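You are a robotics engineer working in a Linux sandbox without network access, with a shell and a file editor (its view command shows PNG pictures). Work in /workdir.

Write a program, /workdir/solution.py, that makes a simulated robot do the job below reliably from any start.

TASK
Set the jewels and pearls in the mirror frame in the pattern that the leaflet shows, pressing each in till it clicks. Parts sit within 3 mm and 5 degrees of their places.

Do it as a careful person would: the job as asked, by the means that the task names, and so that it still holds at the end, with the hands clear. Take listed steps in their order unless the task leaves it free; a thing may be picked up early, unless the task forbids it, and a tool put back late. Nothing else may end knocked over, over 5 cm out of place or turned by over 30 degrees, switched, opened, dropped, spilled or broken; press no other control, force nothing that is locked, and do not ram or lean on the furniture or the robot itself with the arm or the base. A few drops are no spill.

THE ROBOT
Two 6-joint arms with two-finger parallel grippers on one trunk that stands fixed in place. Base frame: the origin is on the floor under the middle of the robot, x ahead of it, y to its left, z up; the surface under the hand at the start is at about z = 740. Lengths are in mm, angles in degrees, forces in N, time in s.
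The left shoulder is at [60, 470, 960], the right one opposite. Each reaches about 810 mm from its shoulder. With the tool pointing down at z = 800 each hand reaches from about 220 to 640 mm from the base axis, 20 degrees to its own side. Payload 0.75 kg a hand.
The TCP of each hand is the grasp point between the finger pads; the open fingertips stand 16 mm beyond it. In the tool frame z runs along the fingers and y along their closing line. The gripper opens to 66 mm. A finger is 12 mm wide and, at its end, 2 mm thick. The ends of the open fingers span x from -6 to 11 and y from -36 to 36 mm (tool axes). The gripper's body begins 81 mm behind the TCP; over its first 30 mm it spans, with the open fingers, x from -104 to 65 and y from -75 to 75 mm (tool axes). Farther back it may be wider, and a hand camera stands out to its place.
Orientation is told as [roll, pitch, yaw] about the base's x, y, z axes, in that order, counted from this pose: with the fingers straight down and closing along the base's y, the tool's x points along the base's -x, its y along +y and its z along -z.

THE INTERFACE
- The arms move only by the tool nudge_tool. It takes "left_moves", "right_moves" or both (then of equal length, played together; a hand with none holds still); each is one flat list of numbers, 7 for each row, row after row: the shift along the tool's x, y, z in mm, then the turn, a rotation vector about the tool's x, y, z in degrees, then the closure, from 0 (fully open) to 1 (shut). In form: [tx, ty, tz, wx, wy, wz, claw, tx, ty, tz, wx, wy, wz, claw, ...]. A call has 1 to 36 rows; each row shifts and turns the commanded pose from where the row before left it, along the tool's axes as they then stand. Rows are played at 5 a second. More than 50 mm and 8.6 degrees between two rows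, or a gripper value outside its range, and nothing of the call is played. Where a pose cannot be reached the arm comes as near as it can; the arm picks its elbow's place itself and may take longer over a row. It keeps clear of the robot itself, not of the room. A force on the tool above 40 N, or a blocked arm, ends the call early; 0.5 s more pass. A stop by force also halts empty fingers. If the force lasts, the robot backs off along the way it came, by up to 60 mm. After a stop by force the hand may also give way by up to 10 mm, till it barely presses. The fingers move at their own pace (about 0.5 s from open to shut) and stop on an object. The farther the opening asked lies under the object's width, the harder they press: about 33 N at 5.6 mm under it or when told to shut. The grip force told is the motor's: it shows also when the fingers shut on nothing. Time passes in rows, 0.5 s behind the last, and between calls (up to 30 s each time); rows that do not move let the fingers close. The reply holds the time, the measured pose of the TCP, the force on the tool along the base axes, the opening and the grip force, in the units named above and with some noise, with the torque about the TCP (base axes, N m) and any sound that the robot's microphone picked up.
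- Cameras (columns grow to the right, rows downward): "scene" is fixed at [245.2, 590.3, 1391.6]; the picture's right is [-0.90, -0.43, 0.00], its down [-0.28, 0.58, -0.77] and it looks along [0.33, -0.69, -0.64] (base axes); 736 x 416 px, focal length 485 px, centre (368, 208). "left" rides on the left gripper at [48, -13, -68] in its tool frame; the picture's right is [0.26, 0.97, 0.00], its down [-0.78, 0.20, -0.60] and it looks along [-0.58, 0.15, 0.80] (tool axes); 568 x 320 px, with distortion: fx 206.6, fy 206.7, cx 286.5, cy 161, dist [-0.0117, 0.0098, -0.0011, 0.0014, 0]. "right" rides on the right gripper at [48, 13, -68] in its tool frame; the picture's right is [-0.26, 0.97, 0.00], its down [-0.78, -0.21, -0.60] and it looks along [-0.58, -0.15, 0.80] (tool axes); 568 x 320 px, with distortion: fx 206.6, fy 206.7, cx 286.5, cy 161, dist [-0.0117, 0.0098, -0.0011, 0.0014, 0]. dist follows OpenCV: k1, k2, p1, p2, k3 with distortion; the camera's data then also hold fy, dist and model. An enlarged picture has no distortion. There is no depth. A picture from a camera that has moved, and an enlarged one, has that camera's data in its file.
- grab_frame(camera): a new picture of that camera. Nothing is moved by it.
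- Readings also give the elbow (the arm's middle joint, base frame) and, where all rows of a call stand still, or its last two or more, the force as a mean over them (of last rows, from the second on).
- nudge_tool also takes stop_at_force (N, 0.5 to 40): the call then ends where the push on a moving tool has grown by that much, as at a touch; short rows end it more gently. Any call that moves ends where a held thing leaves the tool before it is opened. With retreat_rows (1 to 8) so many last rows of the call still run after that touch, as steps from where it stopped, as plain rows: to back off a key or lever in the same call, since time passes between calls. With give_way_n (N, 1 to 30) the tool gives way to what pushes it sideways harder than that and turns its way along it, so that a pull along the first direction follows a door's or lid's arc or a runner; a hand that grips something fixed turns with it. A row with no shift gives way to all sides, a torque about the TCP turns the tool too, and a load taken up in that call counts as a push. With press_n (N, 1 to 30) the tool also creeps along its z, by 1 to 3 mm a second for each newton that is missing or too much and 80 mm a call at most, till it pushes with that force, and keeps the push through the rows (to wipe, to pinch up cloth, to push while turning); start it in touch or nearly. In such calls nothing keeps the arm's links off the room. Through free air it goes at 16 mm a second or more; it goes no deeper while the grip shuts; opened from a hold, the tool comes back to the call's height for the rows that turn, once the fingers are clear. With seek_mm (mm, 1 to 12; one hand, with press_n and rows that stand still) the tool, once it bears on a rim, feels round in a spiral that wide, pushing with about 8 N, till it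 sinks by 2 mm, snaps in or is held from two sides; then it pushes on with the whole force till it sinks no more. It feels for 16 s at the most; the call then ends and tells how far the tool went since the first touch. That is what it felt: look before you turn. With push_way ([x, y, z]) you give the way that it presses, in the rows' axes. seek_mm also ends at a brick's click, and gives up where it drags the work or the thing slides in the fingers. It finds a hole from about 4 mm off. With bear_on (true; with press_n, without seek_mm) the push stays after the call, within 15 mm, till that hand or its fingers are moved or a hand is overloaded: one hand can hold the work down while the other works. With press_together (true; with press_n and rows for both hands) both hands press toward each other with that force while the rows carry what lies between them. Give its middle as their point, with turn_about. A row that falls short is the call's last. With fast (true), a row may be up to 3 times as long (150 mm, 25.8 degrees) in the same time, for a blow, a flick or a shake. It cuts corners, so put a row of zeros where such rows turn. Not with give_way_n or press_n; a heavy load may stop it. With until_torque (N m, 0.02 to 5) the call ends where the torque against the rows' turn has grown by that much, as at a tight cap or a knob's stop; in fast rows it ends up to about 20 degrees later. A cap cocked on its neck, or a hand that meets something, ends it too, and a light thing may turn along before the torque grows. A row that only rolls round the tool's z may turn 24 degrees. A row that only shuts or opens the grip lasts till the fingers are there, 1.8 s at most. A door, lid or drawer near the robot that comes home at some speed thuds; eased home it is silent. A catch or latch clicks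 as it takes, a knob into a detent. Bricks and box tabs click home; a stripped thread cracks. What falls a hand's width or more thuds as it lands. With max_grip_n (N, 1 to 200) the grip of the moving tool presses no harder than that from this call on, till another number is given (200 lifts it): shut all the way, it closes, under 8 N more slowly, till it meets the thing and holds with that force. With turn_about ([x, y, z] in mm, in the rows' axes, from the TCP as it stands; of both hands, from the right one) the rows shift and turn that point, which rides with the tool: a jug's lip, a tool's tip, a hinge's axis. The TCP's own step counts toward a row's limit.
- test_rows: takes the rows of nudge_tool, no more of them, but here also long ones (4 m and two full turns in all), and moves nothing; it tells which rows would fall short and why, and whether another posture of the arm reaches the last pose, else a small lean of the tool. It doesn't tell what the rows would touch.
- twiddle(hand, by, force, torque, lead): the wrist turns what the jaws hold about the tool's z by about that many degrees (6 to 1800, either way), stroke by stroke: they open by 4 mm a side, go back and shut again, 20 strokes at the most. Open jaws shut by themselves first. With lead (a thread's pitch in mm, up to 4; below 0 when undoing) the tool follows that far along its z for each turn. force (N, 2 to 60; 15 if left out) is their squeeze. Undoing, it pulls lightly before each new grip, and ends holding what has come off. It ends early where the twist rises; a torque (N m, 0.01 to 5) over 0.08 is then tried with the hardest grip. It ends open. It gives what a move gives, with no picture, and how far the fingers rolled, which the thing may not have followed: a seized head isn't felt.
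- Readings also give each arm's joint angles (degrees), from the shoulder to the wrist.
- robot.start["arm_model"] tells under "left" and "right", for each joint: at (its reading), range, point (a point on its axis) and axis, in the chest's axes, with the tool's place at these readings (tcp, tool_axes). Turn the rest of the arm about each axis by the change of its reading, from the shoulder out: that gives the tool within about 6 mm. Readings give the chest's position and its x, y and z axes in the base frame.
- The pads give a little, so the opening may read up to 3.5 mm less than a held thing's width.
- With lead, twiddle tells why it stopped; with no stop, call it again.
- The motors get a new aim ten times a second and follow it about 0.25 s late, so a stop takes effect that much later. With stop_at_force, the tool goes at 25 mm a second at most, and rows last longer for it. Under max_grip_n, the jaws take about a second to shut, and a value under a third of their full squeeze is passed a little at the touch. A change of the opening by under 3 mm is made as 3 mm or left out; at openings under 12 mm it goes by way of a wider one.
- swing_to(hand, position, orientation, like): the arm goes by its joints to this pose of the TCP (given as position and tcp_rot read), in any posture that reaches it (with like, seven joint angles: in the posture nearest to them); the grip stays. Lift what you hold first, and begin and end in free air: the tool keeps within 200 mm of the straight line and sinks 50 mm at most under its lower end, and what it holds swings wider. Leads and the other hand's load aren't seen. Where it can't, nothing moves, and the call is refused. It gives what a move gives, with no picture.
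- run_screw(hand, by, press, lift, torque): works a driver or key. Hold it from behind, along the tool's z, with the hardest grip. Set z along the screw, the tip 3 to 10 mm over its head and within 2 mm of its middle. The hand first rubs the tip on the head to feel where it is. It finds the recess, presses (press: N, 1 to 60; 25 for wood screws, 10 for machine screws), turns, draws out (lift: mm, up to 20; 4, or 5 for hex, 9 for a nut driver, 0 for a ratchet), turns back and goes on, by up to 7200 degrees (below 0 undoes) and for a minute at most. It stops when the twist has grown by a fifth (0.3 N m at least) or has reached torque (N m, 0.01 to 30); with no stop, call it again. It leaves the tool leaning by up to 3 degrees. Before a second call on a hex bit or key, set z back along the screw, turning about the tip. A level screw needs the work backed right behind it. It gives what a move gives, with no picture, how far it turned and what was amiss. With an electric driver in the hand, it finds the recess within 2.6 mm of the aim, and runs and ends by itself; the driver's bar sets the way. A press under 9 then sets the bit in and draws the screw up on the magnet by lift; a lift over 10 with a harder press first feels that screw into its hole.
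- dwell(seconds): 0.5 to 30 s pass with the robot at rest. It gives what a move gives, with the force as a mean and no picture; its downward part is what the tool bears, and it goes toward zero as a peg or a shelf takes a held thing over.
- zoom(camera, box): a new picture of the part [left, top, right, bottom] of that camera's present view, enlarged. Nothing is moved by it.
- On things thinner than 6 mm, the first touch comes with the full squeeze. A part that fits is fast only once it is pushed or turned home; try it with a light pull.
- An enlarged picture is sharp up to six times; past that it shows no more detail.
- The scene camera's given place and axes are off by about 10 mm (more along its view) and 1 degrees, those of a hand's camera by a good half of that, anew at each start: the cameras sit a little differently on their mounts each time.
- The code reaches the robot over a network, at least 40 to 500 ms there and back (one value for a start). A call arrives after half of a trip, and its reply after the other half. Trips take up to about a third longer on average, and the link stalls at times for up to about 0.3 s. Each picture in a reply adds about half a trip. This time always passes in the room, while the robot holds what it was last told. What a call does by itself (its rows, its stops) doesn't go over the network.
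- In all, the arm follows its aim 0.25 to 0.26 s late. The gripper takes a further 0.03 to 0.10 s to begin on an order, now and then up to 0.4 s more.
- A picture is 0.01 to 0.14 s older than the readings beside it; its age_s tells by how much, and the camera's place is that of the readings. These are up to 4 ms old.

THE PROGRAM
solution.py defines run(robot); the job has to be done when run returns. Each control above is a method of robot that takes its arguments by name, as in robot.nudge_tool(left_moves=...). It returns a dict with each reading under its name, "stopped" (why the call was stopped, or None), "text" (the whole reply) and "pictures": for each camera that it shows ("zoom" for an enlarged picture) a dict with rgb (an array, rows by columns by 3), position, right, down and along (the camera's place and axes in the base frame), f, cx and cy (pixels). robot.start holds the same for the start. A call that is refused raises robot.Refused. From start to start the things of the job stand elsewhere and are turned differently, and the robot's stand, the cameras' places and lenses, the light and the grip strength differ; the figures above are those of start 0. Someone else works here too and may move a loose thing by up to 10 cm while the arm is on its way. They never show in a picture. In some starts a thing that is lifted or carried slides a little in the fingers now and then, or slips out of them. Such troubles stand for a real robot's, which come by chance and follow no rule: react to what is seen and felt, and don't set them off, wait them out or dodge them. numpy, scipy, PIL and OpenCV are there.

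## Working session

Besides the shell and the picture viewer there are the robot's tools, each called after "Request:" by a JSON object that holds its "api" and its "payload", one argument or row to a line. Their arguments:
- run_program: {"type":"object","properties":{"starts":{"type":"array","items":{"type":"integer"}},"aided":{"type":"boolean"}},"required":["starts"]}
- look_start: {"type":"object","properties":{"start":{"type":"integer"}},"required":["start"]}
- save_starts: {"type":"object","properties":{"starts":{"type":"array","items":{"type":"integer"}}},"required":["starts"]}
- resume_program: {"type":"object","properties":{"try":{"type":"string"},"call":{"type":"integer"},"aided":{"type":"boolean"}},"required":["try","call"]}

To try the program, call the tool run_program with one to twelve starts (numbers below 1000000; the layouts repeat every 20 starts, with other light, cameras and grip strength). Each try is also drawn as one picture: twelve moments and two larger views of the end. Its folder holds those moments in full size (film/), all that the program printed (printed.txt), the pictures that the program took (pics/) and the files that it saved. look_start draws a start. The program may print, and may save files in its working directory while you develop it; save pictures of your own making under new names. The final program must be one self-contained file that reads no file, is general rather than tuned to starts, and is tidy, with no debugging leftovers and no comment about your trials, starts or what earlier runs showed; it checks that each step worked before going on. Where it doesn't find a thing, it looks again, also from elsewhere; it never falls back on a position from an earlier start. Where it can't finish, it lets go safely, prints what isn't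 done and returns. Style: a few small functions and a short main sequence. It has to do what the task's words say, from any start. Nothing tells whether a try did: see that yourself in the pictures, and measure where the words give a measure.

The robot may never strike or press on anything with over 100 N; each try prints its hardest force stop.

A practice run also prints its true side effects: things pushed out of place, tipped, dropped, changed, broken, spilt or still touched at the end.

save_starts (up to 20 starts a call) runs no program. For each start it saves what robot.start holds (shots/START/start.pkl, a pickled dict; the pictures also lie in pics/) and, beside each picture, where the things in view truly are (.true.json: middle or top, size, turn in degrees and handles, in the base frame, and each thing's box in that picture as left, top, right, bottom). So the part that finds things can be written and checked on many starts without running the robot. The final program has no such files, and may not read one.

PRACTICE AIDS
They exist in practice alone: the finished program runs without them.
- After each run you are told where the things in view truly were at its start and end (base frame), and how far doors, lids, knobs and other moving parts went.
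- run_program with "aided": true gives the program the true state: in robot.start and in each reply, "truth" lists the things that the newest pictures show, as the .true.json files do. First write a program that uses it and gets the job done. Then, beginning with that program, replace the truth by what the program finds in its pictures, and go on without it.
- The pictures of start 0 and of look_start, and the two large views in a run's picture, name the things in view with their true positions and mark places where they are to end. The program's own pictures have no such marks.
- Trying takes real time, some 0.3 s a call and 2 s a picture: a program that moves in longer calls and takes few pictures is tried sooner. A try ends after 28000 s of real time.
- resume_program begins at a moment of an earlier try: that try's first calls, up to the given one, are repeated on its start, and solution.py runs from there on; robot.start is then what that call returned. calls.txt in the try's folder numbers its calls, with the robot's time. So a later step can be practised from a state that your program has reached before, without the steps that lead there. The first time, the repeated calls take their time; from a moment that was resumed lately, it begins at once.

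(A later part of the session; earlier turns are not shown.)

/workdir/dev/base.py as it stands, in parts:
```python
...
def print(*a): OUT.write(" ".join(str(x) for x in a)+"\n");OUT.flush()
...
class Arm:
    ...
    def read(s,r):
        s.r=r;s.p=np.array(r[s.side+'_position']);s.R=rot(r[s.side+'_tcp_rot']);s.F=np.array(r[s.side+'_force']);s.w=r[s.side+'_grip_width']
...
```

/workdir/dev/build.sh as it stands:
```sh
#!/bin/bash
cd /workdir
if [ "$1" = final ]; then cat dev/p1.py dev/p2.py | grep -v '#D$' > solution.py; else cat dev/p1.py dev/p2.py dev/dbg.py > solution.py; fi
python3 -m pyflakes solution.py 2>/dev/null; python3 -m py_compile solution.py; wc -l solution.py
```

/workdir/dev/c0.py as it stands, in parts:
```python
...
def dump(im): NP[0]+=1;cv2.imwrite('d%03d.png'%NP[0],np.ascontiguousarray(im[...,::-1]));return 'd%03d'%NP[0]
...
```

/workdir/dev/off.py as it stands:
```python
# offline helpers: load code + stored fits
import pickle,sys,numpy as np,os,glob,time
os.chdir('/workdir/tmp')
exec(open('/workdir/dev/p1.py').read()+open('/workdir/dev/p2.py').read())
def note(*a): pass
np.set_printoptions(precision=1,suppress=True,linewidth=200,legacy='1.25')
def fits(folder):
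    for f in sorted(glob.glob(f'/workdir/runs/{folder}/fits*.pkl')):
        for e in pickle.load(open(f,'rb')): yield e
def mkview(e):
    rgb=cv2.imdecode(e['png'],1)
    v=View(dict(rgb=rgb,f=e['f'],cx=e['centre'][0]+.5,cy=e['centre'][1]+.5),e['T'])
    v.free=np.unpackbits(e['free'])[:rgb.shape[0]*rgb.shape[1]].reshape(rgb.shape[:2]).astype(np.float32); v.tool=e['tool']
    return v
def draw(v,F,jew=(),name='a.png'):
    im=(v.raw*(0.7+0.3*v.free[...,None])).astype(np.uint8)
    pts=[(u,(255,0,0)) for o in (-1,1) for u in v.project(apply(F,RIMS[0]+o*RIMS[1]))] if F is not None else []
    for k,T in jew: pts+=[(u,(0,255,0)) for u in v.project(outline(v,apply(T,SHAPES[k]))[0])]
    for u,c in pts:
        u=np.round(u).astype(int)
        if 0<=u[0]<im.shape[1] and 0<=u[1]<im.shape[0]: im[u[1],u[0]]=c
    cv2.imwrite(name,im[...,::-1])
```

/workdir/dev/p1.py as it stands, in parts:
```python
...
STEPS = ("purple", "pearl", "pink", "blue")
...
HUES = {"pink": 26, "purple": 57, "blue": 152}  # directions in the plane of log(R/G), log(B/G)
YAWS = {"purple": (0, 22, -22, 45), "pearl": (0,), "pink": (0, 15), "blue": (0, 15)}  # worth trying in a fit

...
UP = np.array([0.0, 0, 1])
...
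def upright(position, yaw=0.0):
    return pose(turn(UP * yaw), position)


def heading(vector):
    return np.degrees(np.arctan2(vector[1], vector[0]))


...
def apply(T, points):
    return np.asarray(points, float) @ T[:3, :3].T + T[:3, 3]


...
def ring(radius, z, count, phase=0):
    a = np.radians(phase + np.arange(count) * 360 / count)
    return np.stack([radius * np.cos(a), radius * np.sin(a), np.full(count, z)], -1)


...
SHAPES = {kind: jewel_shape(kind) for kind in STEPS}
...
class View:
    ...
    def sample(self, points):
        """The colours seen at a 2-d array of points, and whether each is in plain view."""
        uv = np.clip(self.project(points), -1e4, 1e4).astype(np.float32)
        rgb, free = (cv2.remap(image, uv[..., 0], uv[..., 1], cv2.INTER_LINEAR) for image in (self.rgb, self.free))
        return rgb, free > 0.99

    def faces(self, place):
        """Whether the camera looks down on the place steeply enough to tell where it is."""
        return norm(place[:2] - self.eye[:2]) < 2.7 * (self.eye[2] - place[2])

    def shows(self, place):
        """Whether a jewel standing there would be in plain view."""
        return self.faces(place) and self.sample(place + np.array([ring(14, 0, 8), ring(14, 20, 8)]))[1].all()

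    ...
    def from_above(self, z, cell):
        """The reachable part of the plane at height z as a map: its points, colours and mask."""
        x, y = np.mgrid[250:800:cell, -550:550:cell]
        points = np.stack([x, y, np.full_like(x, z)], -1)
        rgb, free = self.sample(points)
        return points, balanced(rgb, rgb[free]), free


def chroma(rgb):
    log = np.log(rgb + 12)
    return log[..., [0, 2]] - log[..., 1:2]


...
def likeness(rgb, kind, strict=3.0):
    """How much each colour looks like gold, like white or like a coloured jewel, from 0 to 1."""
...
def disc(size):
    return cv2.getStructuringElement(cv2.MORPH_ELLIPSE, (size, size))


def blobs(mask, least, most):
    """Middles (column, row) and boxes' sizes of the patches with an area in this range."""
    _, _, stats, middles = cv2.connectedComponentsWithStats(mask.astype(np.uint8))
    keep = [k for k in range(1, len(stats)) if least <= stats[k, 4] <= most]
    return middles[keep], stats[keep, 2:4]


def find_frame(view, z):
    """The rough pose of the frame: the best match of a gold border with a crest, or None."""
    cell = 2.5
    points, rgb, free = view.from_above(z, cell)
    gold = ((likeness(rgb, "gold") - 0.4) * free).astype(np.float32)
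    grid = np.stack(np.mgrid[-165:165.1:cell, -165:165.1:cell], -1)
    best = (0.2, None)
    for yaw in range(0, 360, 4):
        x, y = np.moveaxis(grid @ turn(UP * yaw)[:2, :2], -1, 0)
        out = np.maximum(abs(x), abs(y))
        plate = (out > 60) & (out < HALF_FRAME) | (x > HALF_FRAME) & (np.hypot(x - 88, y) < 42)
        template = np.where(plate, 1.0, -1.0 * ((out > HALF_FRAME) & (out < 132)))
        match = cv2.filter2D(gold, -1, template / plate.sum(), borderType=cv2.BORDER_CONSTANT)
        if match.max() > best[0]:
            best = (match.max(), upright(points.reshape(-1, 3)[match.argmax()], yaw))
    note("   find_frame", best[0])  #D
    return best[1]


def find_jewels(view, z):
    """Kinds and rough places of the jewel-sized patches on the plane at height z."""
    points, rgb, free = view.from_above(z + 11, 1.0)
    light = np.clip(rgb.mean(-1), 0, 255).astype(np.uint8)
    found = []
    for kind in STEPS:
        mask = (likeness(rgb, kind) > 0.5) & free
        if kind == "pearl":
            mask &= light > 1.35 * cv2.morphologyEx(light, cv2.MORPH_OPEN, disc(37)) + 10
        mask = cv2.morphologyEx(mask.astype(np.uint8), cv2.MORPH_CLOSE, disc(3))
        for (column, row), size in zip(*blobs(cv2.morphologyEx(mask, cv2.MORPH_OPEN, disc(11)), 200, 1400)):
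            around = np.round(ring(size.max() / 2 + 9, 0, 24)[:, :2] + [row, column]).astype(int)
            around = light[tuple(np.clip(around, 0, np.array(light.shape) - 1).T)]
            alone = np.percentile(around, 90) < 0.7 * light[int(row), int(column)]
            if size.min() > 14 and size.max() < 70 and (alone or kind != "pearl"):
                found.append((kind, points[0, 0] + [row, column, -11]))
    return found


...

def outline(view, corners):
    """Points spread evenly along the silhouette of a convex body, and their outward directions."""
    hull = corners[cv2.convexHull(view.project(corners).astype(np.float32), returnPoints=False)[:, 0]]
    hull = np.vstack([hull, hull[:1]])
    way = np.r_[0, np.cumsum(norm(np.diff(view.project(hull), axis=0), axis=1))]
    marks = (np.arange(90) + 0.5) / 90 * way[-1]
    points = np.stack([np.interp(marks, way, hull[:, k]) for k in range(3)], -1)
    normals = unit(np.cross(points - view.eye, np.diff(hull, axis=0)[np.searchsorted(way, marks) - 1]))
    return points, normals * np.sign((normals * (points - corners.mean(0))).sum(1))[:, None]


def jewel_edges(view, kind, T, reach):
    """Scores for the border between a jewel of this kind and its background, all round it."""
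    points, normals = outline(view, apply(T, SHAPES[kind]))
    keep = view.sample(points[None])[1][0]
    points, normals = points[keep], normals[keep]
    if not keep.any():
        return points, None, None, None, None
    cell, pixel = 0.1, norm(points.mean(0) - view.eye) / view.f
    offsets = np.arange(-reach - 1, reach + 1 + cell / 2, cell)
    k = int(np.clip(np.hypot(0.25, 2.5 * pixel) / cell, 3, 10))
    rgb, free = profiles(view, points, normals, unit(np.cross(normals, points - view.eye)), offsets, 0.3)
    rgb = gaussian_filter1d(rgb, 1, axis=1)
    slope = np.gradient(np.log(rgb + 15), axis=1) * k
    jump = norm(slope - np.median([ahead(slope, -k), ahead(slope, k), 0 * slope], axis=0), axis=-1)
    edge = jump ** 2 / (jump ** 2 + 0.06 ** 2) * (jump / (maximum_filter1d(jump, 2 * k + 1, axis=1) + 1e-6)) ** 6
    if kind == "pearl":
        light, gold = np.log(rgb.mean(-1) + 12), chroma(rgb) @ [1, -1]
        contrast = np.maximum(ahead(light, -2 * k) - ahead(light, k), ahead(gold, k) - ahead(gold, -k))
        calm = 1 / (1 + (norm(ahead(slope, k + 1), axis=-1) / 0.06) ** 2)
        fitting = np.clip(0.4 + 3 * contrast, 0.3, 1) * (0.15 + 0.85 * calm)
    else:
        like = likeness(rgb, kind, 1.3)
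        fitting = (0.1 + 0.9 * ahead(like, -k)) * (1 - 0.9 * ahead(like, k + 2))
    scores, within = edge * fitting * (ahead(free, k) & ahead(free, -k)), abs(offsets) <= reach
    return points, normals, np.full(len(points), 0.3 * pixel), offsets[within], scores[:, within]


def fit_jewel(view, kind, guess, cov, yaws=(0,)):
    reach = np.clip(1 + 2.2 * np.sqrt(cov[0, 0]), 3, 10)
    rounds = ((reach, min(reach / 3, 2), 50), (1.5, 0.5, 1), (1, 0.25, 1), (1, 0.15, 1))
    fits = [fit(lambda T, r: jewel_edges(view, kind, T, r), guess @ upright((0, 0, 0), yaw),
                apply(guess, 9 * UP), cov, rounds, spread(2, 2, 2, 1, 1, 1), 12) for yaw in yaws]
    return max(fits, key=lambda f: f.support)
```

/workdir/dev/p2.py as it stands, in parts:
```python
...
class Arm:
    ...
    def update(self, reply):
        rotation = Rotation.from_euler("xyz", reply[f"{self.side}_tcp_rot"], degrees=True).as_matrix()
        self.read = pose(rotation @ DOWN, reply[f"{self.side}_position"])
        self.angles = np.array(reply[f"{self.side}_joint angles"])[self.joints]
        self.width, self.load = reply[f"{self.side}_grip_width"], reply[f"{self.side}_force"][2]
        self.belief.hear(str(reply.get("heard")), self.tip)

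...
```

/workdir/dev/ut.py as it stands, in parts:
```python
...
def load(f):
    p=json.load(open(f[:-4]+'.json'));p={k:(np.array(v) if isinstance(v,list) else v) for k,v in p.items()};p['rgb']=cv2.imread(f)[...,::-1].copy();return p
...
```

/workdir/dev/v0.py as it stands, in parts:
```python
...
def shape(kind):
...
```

View /tmp/m.png

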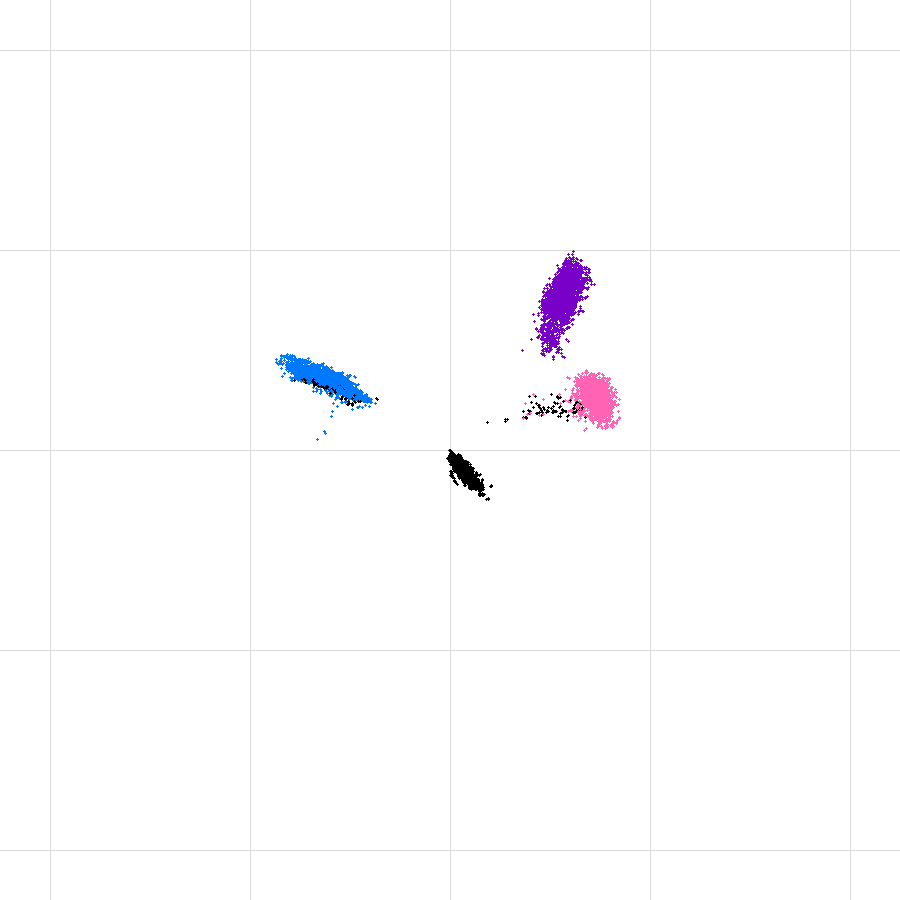

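```bash
cd /workdir && cat > dev/m32.py <<'E'
# precision / recall of find_jewels on recorded views (aided runs, plus views of unaided runs with truth unknown are skipped)
exec(open('/workdir/dev/off.py').read())
from multiprocessing import Pool
def job(d):
    r=[]; name=d.split('/')[-1]
    for e in fits(name):
        if e['name']!='spot' or not e['truth']: continue
        T=e['truth']; T=T['things'] if isinstance(T,dict) else T
        v=mkview(e); cam='scene' if e['tool'] is None else 'hand'
        true=[(k,np.array(t['centre'],float)) for t in T for k in STEPS if k in t['name']]
        found=[(k,p) for k,p in find_jewels(v,*e['args']) if v.faces(p)]
        for k,p in found:
            if 380<p[0]<680 and abs(p[1])<125: continue
            dd=min([norm(p[:2]-q[:2]) for kk,q in true if kk==k],default=999)
            r.append((cam,k,'ok' if dd<32 else 'ghost',name,e['n'],p[:2].round()))
        for k,q in true:
            if q[2]<763 and v.shows(np.r_[q[:2],e['args'][0]]) and not any(kk==k and norm(p[:2]-q[:2])<32 for kk,p in found):
                r.append((cam,k,'miss',name,e['n'],q[:2]))
    return r
ds=sorted(sum((glob.glob('/workdir/runs/%s*'%a) for a in sys.argv[1:]),[]))
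with Pool(2) as p: R=sum(p.map(job,ds),[])
c=Counter(r[:3] for r in R)
for cam in ('scene','hand'):
    print(cam,{k:[c[cam,k,w] for w in ('ok','ghost','miss')] for k in STEPS})
pickle.dump(R,open('/workdir/tmp/m32.pkl','wb'))
for r in R:
    if r[2]=='ghost' or r[2]=='miss' and r[0]=='scene': print(*r)
E
time python3 dev/m32.py 015 016 018 019 020 021 | head -120
```

```text
scene {'purple': [517, 0, 18], 'pearl': [775, 46, 0], 'pink': [465, 5, 4], 'blue': [871, 0, 0]}
hand {'purple': [360, 6, 0], 'pearl': [985, 12, 2], 'pink': [339, 1, 0], 'blue': [675, 0, 7]}
scene pearl ghost 015_start100 12 [278. 485.]
scene pink ghost 015_start100 12 [325. 541.]
scene pearl ghost 015_start100 13 [ 384. -266.]
hand purple ghost 015_start100 153 [680. -83.]
scene pearl ghost 015_start102 14 [ 305. -472.]
hand pearl ghost 015_start103 42 [393. 346.]
scene purple miss 015_start105 12 [ 615. -295.]
scene pearl ghost 015_start105 13 [376. 279.]
scene purple miss 015_start105 13 [ 615. -295.]
scene pink miss 015_start106 11 [ 550. -295.]
scene pink miss 015_start106 11 [ 485. -295.]
scene purple miss 015_start106 11 [ 615. -295.]
scene pink miss 015_start106 12 [ 550. -295.]
scene pink miss 015_start106 12 [ 485. -295.]
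scene purple miss 015_start106 12 [ 615. -295.]
scene purple miss 015_start106 13 [ 615. -295.]
scene pearl ghost 015_start108 13 [506. 426.]
hand pearl ghost 015_start108 36 [395. 348.]
hand purple ghost 015_start108 165 [682. -73.]
hand pearl ghost 015_start109 113 [ 723. -170.]
scene pearl ghost 015_start115 11 [390. 186.]
scene pearl ghost 015_start115 12 [390. 187.]
scene pearl ghost 015_start115 13 [ 281. -518.]
hand pearl ghost 015_start115 32 [396. 343.]
hand purple ghost 016_start101 43 [475. 219.]
hand pink ghost 016_start101 49 [444. 503.]
scene pearl ghost 016_start112 11 [384. 191.]
scene pearl ghost 016_start112 12 [385. 192.]
hand pearl ghost 016_start117 35 [391. 332.]
scene pearl ghost 016_start118 13 [ 299. -405.]
scene pearl ghost 016_start119 9 [375. 174.]
hand purple ghost 016_start120 188 [689. -81.]
scene pearl ghost 016_start121 21 [366. 173.]
hand pearl ghost 016_start121 78 [384. 321.]
scene pearl ghost 016_start121 88 [367. 175.]
hand pearl ghost 016_start121 95 [385. 327.]
scene pearl ghost 016_start121 101 [367. 173.]
hand pearl ghost 016_start121 106 [ 392. -184.]
hand pearl ghost 016_start121 108 [385. 320.]
scene pearl ghost 016_start121 113 [367. 175.]
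scene pearl ghost 016_start121 125 [367. 171.]
scene pearl ghost 018_start121 9 [386. 188.]
scene purple miss 018_start123 12 [ 615. -295.]
scene purple miss 018_start123 13 [ 615. -295.]
scene purple miss 018_start123 14 [ 615. -295.]
scene purple miss 018_start123 54 [ 585. -367.]
scene purple miss 018_start123 55 [ 585. -367.]
scene purple miss 018_start123 56 [ 585. -367.]
scene pearl ghost 018_start124 13 [ 310. -452.]
scene pearl ghost 018_start125 12 [264. 115.]
scene purple miss 018_start126 9 [ 615. -295.]
scene pearl ghost 018_start127 16 [278. 312.]
scene pink ghost 018_start128 12 [365. 510.]
scene pink ghost 018_start128 12 [413. 501.]
scene pink ghost 018_start128 13 [321. 526.]
scene pink ghost 018_start128 13 [359. 514.]
scene purple miss 018_start133 12 [ 615. -295.]
hand pearl ghost 018_start133 94 [703. 411.]
hand purple ghost 018_start133 172 [684. -85.]
hand purple ghost 019_start130 135 [791. -38.]
scene pearl ghost 019_start134 15 [378. 258.]
scene pearl ghost 019_start134 22 [378. 258.]
scene purple miss 019_start135 11 [ 615. -295.]
scene purple miss 019_start135 12 [ 615. -295.]
scene purple miss 019_start135 28 [ 615. -295.]
scene pearl ghost 019_start135 60 [381. 281.]
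scene pearl ghost 019_start136 12 [431. 438.]
scene pearl ghost 019_start136 129 [432. 438.]
scene pearl ghost 019_start137 14 [ 305. -494.]
scene pearl ghost 019_start137 115 [ 306. -501.]
scene pearl ghost 020_start136 12 [431. 437.]
scene pearl ghost 020_start136 213 [432. 438.]
scene pearl ghost 020_start139 10 [379. 266.]
hand pearl ghost 020_start139 232 [ 589. -126.]
scene pearl ghost 021_start141 14 [ 285. -461.]
scene pearl ghost 021_start141 111 [378. 236.]
scene pearl ghost 021_start141 112 [ 290. -471.]
hand pearl ghost 021_start141 136 [ 391. -126.]
scene pearl ghost 021_start142 13 [303. 296.]
scene pearl ghost 021_start142 14 [ 298. -413.]
scene pearl ghost 021_start142 53 [ 297. -410.]
scene pearl ghost 021_start142 145 [302. 300.]
scene pearl ghost 021_start145 12 [324. 198.]
scene purple miss 021_start145 13 [ 615. -295.]
scene pearl ghost 021_start146 11 [307. 196.]
scene pearl ghost 021_start146 11 [379. 236.]
scene purple miss 021_start146 11 [ 615. -295.]
scene pearl ghost 021_start147 13 [296. 278.]
scene pearl ghost 021_start147 13 [337. 306.]
scene pearl ghost 021_start147 13 [376. 327.]
scene pearl ghost 021_start147 13 [384. 234.]
scene pearl ghost 021_start148 12 [379. 334.]
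real	1m18.483s
user	2m14.770s
sys	0m12.633s
```

```bash
cd /workdir && cat > dev/m33.py <<'E'
exec(open('/workdir/dev/off.py').read())
from multiprocessing import Pool
START=[(615,-235),(615,275),(550,275),(550,215),(615,155)]
def cands(view,z):
    points, rgb, free = view.from_above(z + 11, 1.0)
    light = np.clip(rgb.mean(-1), 0, 255).astype(np.uint8)
    mask = (likeness(rgb, 'pearl') > 0.5) & free
    mask &= light > 1.25 * cv2.morphologyEx(light, cv2.MORPH_OPEN, disc(37)) + 10
    mask = cv2.morphologyEx(mask.astype(np.uint8), cv2.MORPH_CLOSE, disc(3))
    for (column, row), size in zip(*blobs(cv2.morphologyEx(mask, cv2.MORPH_OPEN, disc(11)), 200, 1400)):
        if not (size.min()>14 and size.max()<70): continue
        around = np.round(ring(size.max() / 2 + 9, 0, 24)[:, :2] + [row, column]).astype(int)
        around = light[tuple(np.clip(around, 0, np.array(light.shape) - 1).T)]
        c=float(light[int(row), int(column)])
        place=points[0, 0] + [row, column, -11]
        mid=place+11*UP
        b=outline(view,place+SHAPES['pearl'])[0]
        s,fr=view.sample(mid+np.multiply.outer((0.25,0.5,1.3,1.5,1.8),b-mid)); g=s.mean(-1)
        r0,c0=max(int(row)-45,0),max(int(column)-45,0)
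        crop=(rgb[r0:r0+90,c0:c0+90]+0).clip(0,255).astype(np.uint8)
        yield dict(place=place,old=np.percentile(around,90)/c,g=g,fr=fr,c=c,size=size,crop=cv2.copyMakeBorder(crop,0,90-crop.shape[0],0,90-crop.shape[1],0),rgb=s)
def job(d):
    r=[]; name=d.split('/')[-1]
    for e in fits(name):
        if e['name']!='spot': continue
        T=e['truth']
        if T:
            T=T['things'] if isinstance(T,dict) else T
            true=[np.array(t['centre'][:2],float) for t in T if 'pearl' in t['name']]
        elif name=='022_start140': true=[np.array(s,float) for s in START]
        else: continue
        v=mkview(e)
        for f in cands(v,*e['args']):
            p=f['place']
            if not v.faces(p) or 380<p[0]<680 and abs(p[1])<125: continue
            f.update(real=min([norm(p[:2]-q) for q in true],default=999)<32,cam='scene' if e['tool'] is None else 'hand',name=name,n=e['n']); r.append(f)
    return r
ds=sorted(sum((glob.glob('/workdir/runs/%s*'%a) for a in sys.argv[1:]),[]))
with Pool(2) as p: R=sum(p.map(job,ds),[])
pickle.dump(R,open('/workdir/tmp/m33.pkl','wb')); print(len(R),sum(r['real'] for r in R))
E
time python3 dev/m33.py 015 016 018 019 020 021 022_start140
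cat > dev/m34.py <<'E'
import pickle,numpy as np,cv2
R=pickle.load(open('/workdir/tmp/m33.pkl','rb'))
real=np.array([r['real'] for r in R]); old=np.array([r['old']<.7 for r in R])
print('old: real kept',(old&real).sum(),'/',real.sum(),'ghosts',(old&~real).sum(),'/',(~real).sum())
for k,nm in ((2,1.3),(3,1.5),(4,1.8)):
  for q in (75,85,92,100):
    f=np.array([np.percentile(np.where(r['fr'][k],r['g'][k],255),q)/np.median(r['g'][0]) for r in R])
    f2=np.array([np.percentile(np.where(r['fr'][k],r['g'][k],0),q)/np.median(r['g'][0]) for r in R])
    print(nm,q,[(t,int(((f>=t)&real).sum()),int(((f<t)&~real).sum())) for t in (.5,.6,.7,.8)],'| hidden=dark',[(t,int(((f2>=t)&real).sum()),int(((f2<t)&~real).sum())) for t in (.5,.6,.7,.8)])
G=[r for r in R if r['old']<.7 and not r['real']][:60]; M=[r for r in R if r['old']>=.7 and r['real']][:20]
T=[r['crop'] for r in G]; T+=[T[0]*0]*(-len(T)%20); T+=[r['crop'] for r in M]; T+=[T[0]*0]*(-len(T)%20)
cv2.imwrite('/tmp/m.png',np.vstack([np.hstack(T[k:k+20]) for k in range(0,len(T),20)])[...,::-1])
E
python3 dev/m34.py
```

```text
5001 1858
old: real kept 1786 / 1858 ghosts 69 / 3143
1.3 75 [(0.5, 251, 41), (0.6, 248, 60), (0.7, 248, 97), (0.8, 246, 170)] | hidden=dark [(0.5, 75, 195), (0.6, 70, 335), (0.7, 69, 479), (0.8, 68, 720)]
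1.3 85 [(0.5, 296, 26), (0.6, 294, 31), (0.7, 293, 39), (0.8, 290, 58)] | hidden=dark [(0.5, 84, 65), (0.6, 78, 93), (0.7, 71, 126), (0.8, 69, 212)]
1.3 92 [(0.5, 312, 12), (0.6, 308, 16), (0.7, 308, 21), (0.8, 306, 29)] | hidden=dark [(0.5, 89, 27), (0.6, 81, 45), (0.7, 79, 60), (0.8, 71, 86)]
1.3 100 [(0.5, 320, 2), (0.6, 313, 2), (0.7, 313, 4), (0.8, 311, 11)] | hidden=dark [(0.5, 104, 2), (0.6, 84, 6), (0.7, 82, 10), (0.8, 79, 20)]
1.5 75 [(0.5, 273, 39), (0.6, 269, 69), (0.7, 269, 115), (0.8, 268, 173)] | hidden=dark [(0.5, 77, 389), (0.6, 70, 587), (0.7, 69, 761), (0.8, 68, 1036)]
1.5 85 [(0.5, 321, 14), (0.6, 320, 27), (0.7, 320, 39), (0.8, 317, 56)] | hidden=dark [(0.5, 77, 74), (0.6, 72, 118), (0.7, 71, 178), (0.8, 69, 271)]
1.5 92 [(0.5, 347, 7), (0.6, 345, 13), (0.7, 344, 20), (0.8, 342, 28)] | hidden=dark [(0.5, 82, 40), (0.6, 74, 60), (0.7, 71, 78), (0.8, 69, 108)]
1.5 100 [(0.5, 371, 1), (0.6, 364, 2), (0.7, 364, 5), (0.8, 362, 9)] | hidden=dark [(0.5, 98, 4), (0.6, 76, 11), (0.7, 76, 17), (0.8, 72, 25)]
1.8 75 [(0.5, 311, 36), (0.6, 308, 77), (0.7, 308, 120), (0.8, 306, 176)] | hidden=dark [(0.5, 77, 662), (0.6, 72, 965), (0.7, 71, 1114), (0.8, 68, 1384)]
1.8 85 [(0.5, 380, 4), (0.6, 378, 9), (0.7, 378, 13), (0.8, 375, 31)] | hidden=dark [(0.5, 79, 98), (0.6, 73, 157), (0.7, 72, 215), (0.8, 69, 355)]
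1.8 92 [(0.5, 409, 1), (0.6, 408, 3), (0.7, 407, 5), (0.8, 405, 12)] | hidden=dark [(0.5, 80, 46), (0.6, 74, 78), (0.7, 72, 95), (0.8, 69, 126)]
1.8 100 [(0.5, 462, 0), (0.6, 458, 0), (0.7, 444, 1), (0.8, 440, 5)] | hidden=dark [(0.5, 115, 8), (0.6, 98, 17), (0.7, 82, 27), (0.8, 71, 41)]
real	1m0.110s
user	1m43.677s
sys	0m12.058s
```

View /tmp/m.png

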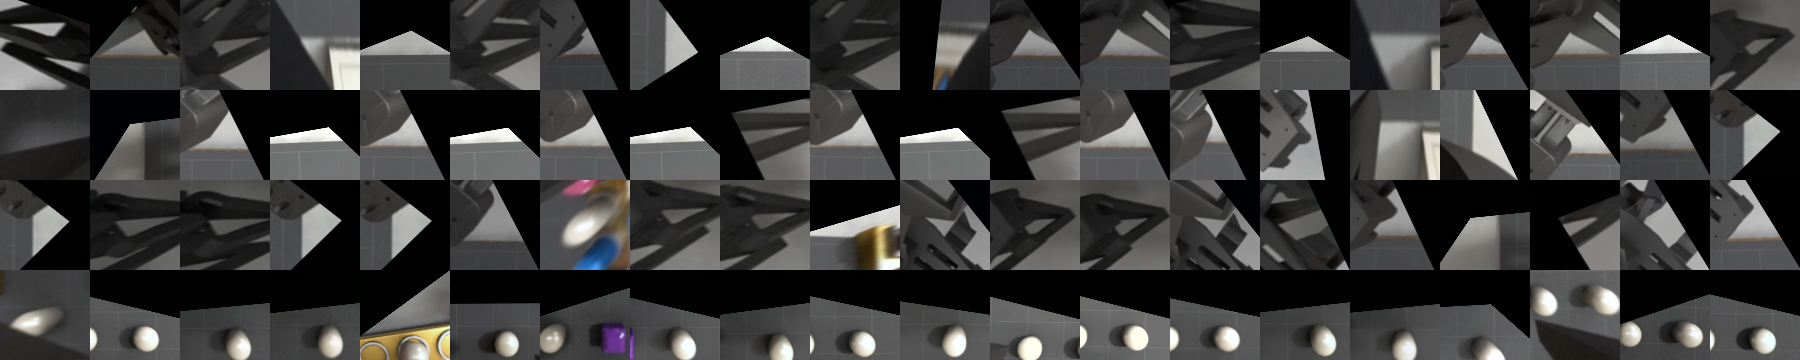

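```bash
cd /workdir && cat > dev/m34.py <<'E'
import pickle,numpy as np,cv2
R=pickle.load(open('/workdir/tmp/m33.pkl','rb'))
real=np.array([r['real'] for r in R]); old=np.array([r['old']<.7 for r in R])
for k,nm in ((2,1.3),(3,1.5)):
  for q in (96,100):
    f=np.array([np.percentile(r['rgb'][k].min(-1),q)/np.median(r['rgb'][0].min(-1)) for r in R])
    print(nm,q,[(t,int(((f>=t)&real).sum()),int(((f<t)&~real).sum())) for t in (.6,.7,.75,.8)])
f=np.array([r['rgb'][2].min(-1).max()/np.median(r['rgb'][0].min(-1)) for r in R])
G=[r for r,x in zip(R,f) if x<.75 and not r['real']][:40]; M=[r for r,x in zip(R,f) if x>=.75 and r['real'] and (r['old']<.85)][:40]
print([(r['name'],r['n'],r['cam'],r['place'][:2].round().tolist()) for r in G]); print([(r['name'],r['n'],r['cam']) for r in M])
print([(r['n'],round(float(x),2),round(r['old'],2)) for r,x in zip(R,f) if r['name']=='022_start140' and r['real'] and r['cam']=='hand'])
T=[r['crop'] for r in G]; T+=[T[0]*0]*(-len(T)%15); T+=[r['crop'] for r in M]; T+=[T[0]*0]*(-len(T)%15)
cv2.imwrite('/tmp/m.png',np.vstack([np.hstack(T[k:k+15]) for k in range(0,len(T),15)])[...,::-1])
E
python3 dev/m34.py 2>/dev/null
```

```text
1.3 96 [(0.6, 84, 11), (0.7, 82, 20), (0.75, 80, 25), (0.8, 79, 32)]
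1.3 100 [(0.6, 86, 2), (0.7, 83, 5), (0.75, 81, 9), (0.8, 80, 14)]
1.5 96 [(0.6, 79, 10), (0.7, 76, 17), (0.75, 73, 24), (0.8, 72, 34)]
1.5 100 [(0.6, 79, 3), (0.7, 77, 8), (0.75, 74, 10), (0.8, 74, 13)]
[('015_start100', 12, 'scene', [278.0, 485.0]), ('015_start104', 14, 'scene', [297.0, -488.0]), ('016_start116', 11, 'scene', [261.0, 140.0]), ('016_start116', 46, 'scene', [261.0, 139.0]), ('020_start139', 232, 'hand', [588.0, -125.0]), ('021_start141', 14, 'scene', [285.0, -461.0]), ('021_start141', 112, 'scene', [290.0, -470.0]), ('022_start140', 107, 'hand', [513.0, -281.0]), ('022_start140', 255, 'hand', [560.0, -284.0])]
[('016_start119', 9, 'scene'), ('016_start121', 50, 'hand'), ('016_start121', 78, 'hand'), ('016_start121', 95, 'hand'), ('016_start121', 104, 'hand'), ('016_start121', 108, 'hand'), ('016_start121', 120, 'hand'), ('016_start121', 132, 'hand'), ('018_start121', 34, 'hand'), ('018_start128', 14, 'scene'), ('020_start136', 18, 'hand'), ('022_start140', 234, 'hand')]
[(25, 0.43, np.float64(0.39)), (25, 0.42, np.float64(0.38)), (25, 0.41, np.float64(0.37)), (35, 0.42, np.float64(0.39)), (35, 0.44, np.float64(0.41)), (35, 0.39, np.float64(0.37)), (44, 0.41, np.float64(0.39)), (44, 0.52, np.float64(0.43)), (44, 0.41, np.float64(0.41)), (61, 0.36, np.float64(0.33)), (70, 0.39, np.float64(0.37)), (81, 0.34, np.float64(0.34)), (81, 0.38, np.float64(0.36)), (90, 0.38, np.float64(0.39)), (234, 1.16, np.float64(1.47)), (234, 0.76, np.float64(0.73))]
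```

View /tmp/m.png

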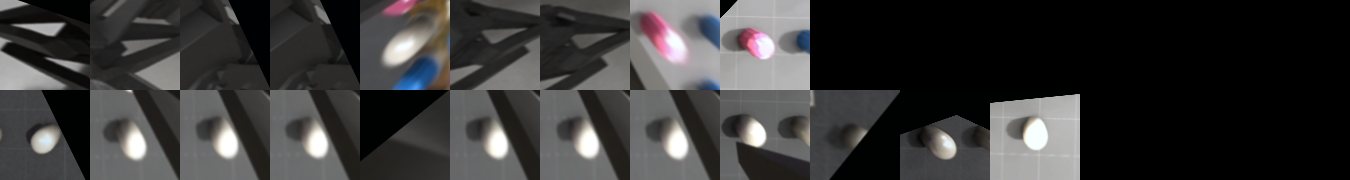

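```bash
cd /workdir && python3 - <<'E'
p=open('dev/p1.py').read()
old=p[p.index('def outline(view, corners):'):p.index('def jewel_edges(')]
p=p.replace(old,'')
new=old+'''def along_outline(view, kind, T, scales):
    """Samples the picture along a jewel's silhouette, shrunk or grown by each of the scales."""
    middle = apply(T, 10 * UP)
    return view.sample(middle + np.multiply.outer(scales, outline(view, apply(T, SHAPES[kind]))[0] - middle))


def has_colour(view, kind, T):
    """Whether the inside of a jewel's silhouette has the colour of its kind."""
    rgb, free = along_outline(view, kind, T, (0.3, 0.55, 0.8))
    if kind == "pearl":
        return all(likeness(rgb[free], other, 1.3).sum() < 0.2 * free.sum() for other in HUES)
    return -27 < heading(chroma(rgb[free]).sum(0)) - HUES[kind] < 22


def is_pearl(view, T):
    """Whether a light patch is white and has darker ground all round it."""
    inside, outside = along_outline(view, "pearl", T, (0.25, 1.45))[0].min(-1)
    return outside.max() < 0.78 * np.median(inside) and has_colour(view, "pearl", T)


'''
p=p.replace('def find_frame(view, z):',new+'def find_frame(view, z):')
a=p.index('            around = np.round(ring(size.max()'); b=p.index('    return found\n')
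p=p[:a]+'''            place = points[0, 0] + [row, column, -11]
            if size.min() > 14 and size.max() < 70 and (kind != "pearl" or is_pearl(view, upright(place))):
                found.append((kind, place))
'''+p[b:]
p=p.replace('''    points, normals = points[keep], normals[keep]
    if not keep.any():
        return points, None, None, None, None
    cell, pixel''','''    keep &= reach > 1 or has_colour(view, kind, T)
    points, normals = points[keep], normals[keep]
    if not keep.any():
        return points, None, None, None, None
    cell, pixel''')
p=p.replace('''"""Scores for the border between a jewel of this kind and its background, all round it."""''','''"""Scores for the border between a jewel and its background. Once close, its colour has to be right too."""''')
p=p.replace('mask &= light > 1.35 * cv2','mask &= light > 1.3 * cv2')
open('dev/p1.py','w').write(p)
E
python3 dev/m32.py 015 016 018 019 020 021 | grep -v 'purple miss' | head -50
cat > dev/m35.py <<'E'
# refit recorded jewel views with the present code; list those whose result changed
exec(open('/workdir/dev/off.py').read())
from multiprocessing import Pool
def job(d):
    r=[]; name=d.split('/')[-1]; n=0
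    for e in fits(name):
        if e['name']=='jewel' and e['out'][0]>0.2:
            v=mkview(e); n+=1
            if not has_colour(v,e['args'][0],e['out'][1]):
                f=fit_jewel(v,*e['args']); r.append('%d%s:%.2f>%.2f/%.0f'%(e['n'],e['args'][0][:2],e['out'][0],f.support,norm(f.step[:3])))
    return name,n,r
ds=sorted(sum((glob.glob('/workdir/runs/%s*'%a) for a in sys.argv[1:]),[]))
with Pool(2) as p:
    R=p.map(job,ds)
print(sum(n for _,n,_ in R))
for name,n,r in R:
    if r: print(name,*r)
E
python3 dev/m35.py 013 015 016 018 019 020 021 022
```

```text
scene {'purple': [517, 0, 18], 'pearl': [775, 8, 0], 'pink': [465, 5, 4], 'blue': [871, 0, 0]}
hand {'purple': [360, 6, 0], 'pearl': [982, 1, 5], 'pink': [339, 1, 0], 'blue': [675, 0, 7]}
scene pearl ghost 015_start100 12 [278. 485.]
scene pink ghost 015_start100 12 [325. 541.]
hand purple ghost 015_start100 153 [680. -83.]
scene pink miss 015_start106 11 [ 550. -295.]
scene pink miss 015_start106 11 [ 485. -295.]
scene pink miss 015_start106 12 [ 550. -295.]
scene pink miss 015_start106 12 [ 485. -295.]
hand purple ghost 015_start108 165 [682. -73.]
hand purple ghost 016_start101 43 [475. 219.]
hand pink ghost 016_start101 49 [444. 503.]
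scene pearl ghost 016_start112 11 [384. 191.]
scene pearl ghost 016_start116 11 [261. 140.]
scene pearl ghost 016_start116 46 [260. 139.]
hand purple ghost 016_start120 188 [689. -81.]
scene pink ghost 018_start128 12 [365. 510.]
scene pink ghost 018_start128 12 [413. 501.]
scene pink ghost 018_start128 13 [321. 526.]
scene pink ghost 018_start128 13 [359. 514.]
hand purple ghost 018_start133 172 [684. -85.]
hand purple ghost 019_start130 135 [791. -38.]
scene pearl ghost 019_start137 14 [ 305. -494.]
scene pearl ghost 019_start137 115 [ 306. -500.]
hand pearl ghost 020_start139 232 [ 589. -126.]
scene pearl ghost 021_start150 12 [295. 479.]
scene pearl ghost 021_start150 146 [297. 484.]
9883
022_start140 111pe:0.51>0.14/15 112pe:0.41>0.00/0 112pe:0.42>0.00/0 113pe:0.27>0.00/0 113pe:0.29>0.18/10 114pe:0.30>0.00/0 114pe:0.31>0.00/0 115pe:0.26>0.00/0 115pe:0.28>0.00/0 117pe:0.33>0.00/0 117pe:0.34>0.00/0 126pe:0.29>0.00/0 126pe:0.34>0.15/19 127pe:0.27>0.00/0 127pe:0.28>0.00/0 128pe:0.25>0.00/0 128pe:0.26>0.00/0 129pe:0.28>0.00/0 129pe:0.28>0.00/0 130pe:0.29>0.00/0 130pe:0.29>0.00/0 131pe:0.29>0.00/0 131pe:0.29>0.00/0 133pe:0.44>0.00/0 133pe:0.46>0.11/16 134pe:0.47>0.00/0 135pe:0.31>0.00/0 135pe:0.31>0.00/0 136pe:0.28>0.00/0 136pe:0.28>0.00/0 137pe:0.26>0.00/0 137pe:0.29>0.00/0 139pe:0.29>0.00/0 139pe:0.31>0.00/0 148pe:0.28>0.00/0 148pe:0.36>0.14/19 150pe:0.28>0.00/0 150pe:0.35>0.14/20 151pe:0.24>0.00/0 151pe:0.31>0.00/0 152pe:0.25>0.00/0 152pe:0.28>0.00/0 153pe:0.27>0.00/0 153pe:0.27>0.00/0 154pe:0.28>0.00/0 154pe:0.30>0.00/0 156pe:0.44>0.00/0 156pe:0.45>0.11/15 157pe:0.41>0.00/0 157pe:0.44>0.00/0 158pe:0.33>0.00/0 158pe:0.34>0.00/0 159pe:0.27>0.00/0 159pe:0.28>0.00/0 160pe:0.31>0.00/0 160pe:0.34>0.00/0 162pe:0.31>0.00/0 162pe:0.33>0.00/0 171pe:0.28>0.00/0 171pe:0.34>0.06/17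 172pe:0.26>0.00/0 172pe:0.30>0.00/0 173pe:0.25>0.00/0 173pe:0.28>0.00/0 174pe:0.26>0.00/0 174pe:0.26>0.00/0 175pe:0.24>0.00/0 175pe:0.25>0.00/0 177pe:0.39>0.00/0 177pe:0.41>0.08/19 178pe:0.42>0.00/0 178pe:0.43>0.00/0 179pe:0.31>0.00/0 179pe:0.31>0.00/0 180pe:0.23>0.00/0 180pe:0.24>0.00/0 181pe:0.25>0.00/0 181pe:0.26>0.00/0 183pe:0.31>0.00/0 183pe:0.34>0.00/0 192pe:0.28>0.00/0 192pe:0.34>0.17/17 193pe:0.32>0.00/0 193pe:0.34>0.00/0 194pe:0.24>0.00/0 194pe:0.27>0.00/0 195pe:0.27>0.00/0 195pe:0.28>0.00/0 196pe:0.27>0.00/0 196pe:0.28>0.00/0 197pe:0.27>0.00/0 197pe:0.28>0.00/0 198pe:0.26>0.00/0 198pe:0.28>0.00/0 200pe:0.36>0.00/0 200pe:0.37>0.08/20 201pe:0.47>0.00/0 202pe:0.27>0.00/0 202pe:0.29>0.00/0 203pe:0.34>0.00/0 203pe:0.35>0.00/0 204pe:0.24>0.00/0 204pe:0.25>0.00/0 205pe:0.26>0.00/0 205pe:0.29>0.00/0 210pe:0.33>0.00/0 210pe:0.35>0.00/0 212pe:0.28>0.00/0 212pe:0.29>0.00/0 221pe:0.30>0.00/0 221pe:0.35>0.16/17 223pe:0.31>0.00/0 223pe:0.35>0.14/19 224pe:0.29>0.00/0 224pe:0.31>0.00/0 225pe:0.28>0.00/0 225pe:0.29>0.00/0 226pe:0.26>0.00/0 226pe:0.27>0.00/0 227pe:0.28>0.00/0 227pe:0.28>0.00/0 345bl:0.58>0.14/5
022_start152 62pe:0.53>0.46/3 63pe:0.37>0.00/0 63pe:0.39>0.00/0 64pe:0.33>0.00/0 64pe:0.34>0.00/0 65pe:0.33>0.00/0 65pe:0.34>0.00/0 66pe:0.31>0.00/0 66pe:0.38>0.00/0 67pe:0.37>0.00/0 67pe:0.39>0.00/0 69pe:0.45>0.00/0 69pe:0.45>0.00/0 78pe:0.34>0.00/0 78pe:0.34>0.10/19 79pe:0.32>0.00/0 79pe:0.33>0.00/0 80pe:0.29>0.00/0 80pe:0.30>0.00/0 81pe:0.32>0.00/0 81pe:0.33>0.00/0 83pe:0.41>0.00/0 83pe:0.43>0.13/26 84pe:0.43>0.00/0 84pe:0.45>0.00/0 85pe:0.43>0.00/0 85pe:0.43>0.00/0 86pe:0.50>0.00/0 87pe:0.48>0.00/0 88pe:0.51>0.00/0 89pe:0.34>0.00/0 89pe:0.34>0.00/0 91pe:0.31>0.00/0 91pe:0.32>0.00/0 100pe:0.36>0.00/0 100pe:0.37>0.09/27 101pe:0.30>0.00/0 101pe:0.33>0.00/0 102pe:0.27>0.00/0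 102pe:0.27>0.00/0 103pe:0.27>0.00/0 103pe:0.32>0.00/0 105pe:0.45>0.00/0 106pe:0.47>0.00/0 107pe:0.50>0.00/0 108pe:0.43>0.00/0 108pe:0.44>0.00/0 109pe:0.37>0.00/0 109pe:0.38>0.00/0 111pe:0.29>0.00/0 111pe:0.29>0.00/0 120pe:0.34>0.00/0 120pe:0.39>0.15/17 121pe:0.37>0.00/0 121pe:0.38>0.00/0 122pe:0.36>0.00/0 122pe:0.38>0.00/0 123pe:0.35>0.00/0 123pe:0.38>0.00/0 125pe:0.46>0.00/0 126pe:0.51>0.00/0 127pe:0.50>0.00/0 128pe:0.50>0.00/0 129pe:0.34>0.00/0 129pe:0.35>0.00/0 131pe:0.31>0.00/0 131pe:0.32>0.00/0 140pe:0.35>0.00/0 140pe:0.40>0.14/17 141pe:0.25>0.00/0 141pe:0.31>0.00/0 142pe:0.26>0.00/0 142pe:0.32>0.00/0 143pe:0.30>0.00/0 143pe:0.31>0.00/0 144pe:0.28>0.00/0 144pe:0.30>0.00/0 145pe:0.30>0.00/0 145pe:0.30>0.00/0 146pe:0.33>0.00/0 146pe:0.37>0.00/0 148pe:0.40>0.00/0 148pe:0.41>0.12/20 150pe:0.38>0.00/0 150pe:0.34>0.11/20
```

```bash
cd /workdir && python3 - <<'E'
p=open('dev/p1.py').read()
p=p.replace('''    return -27 < heading(chroma(rgb[free]).sum(0)) - HUES[kind] < 22''','''    return HUE_RANGES[kind][0] < heading(chroma(rgb[free]).sum(0)) % 360 < HUE_RANGES[kind][1]''')
p=p.replace('''YAWS = {''','''HUE_RANGES = {"pink": (0, 42), "purple": (31, 90), "blue": (110, 200)}  # under any light
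YAWS = {''',1)
open('dev/p1.py','w').write(p)
E
python3 dev/m35.py 013 015 016 018 019 020 021 022 | sed 's/ [0-9]*pe:[^ ]*//g'; dev/build.sh
```

```text
9883
022_start140
022_start152
1421 solution.py
```

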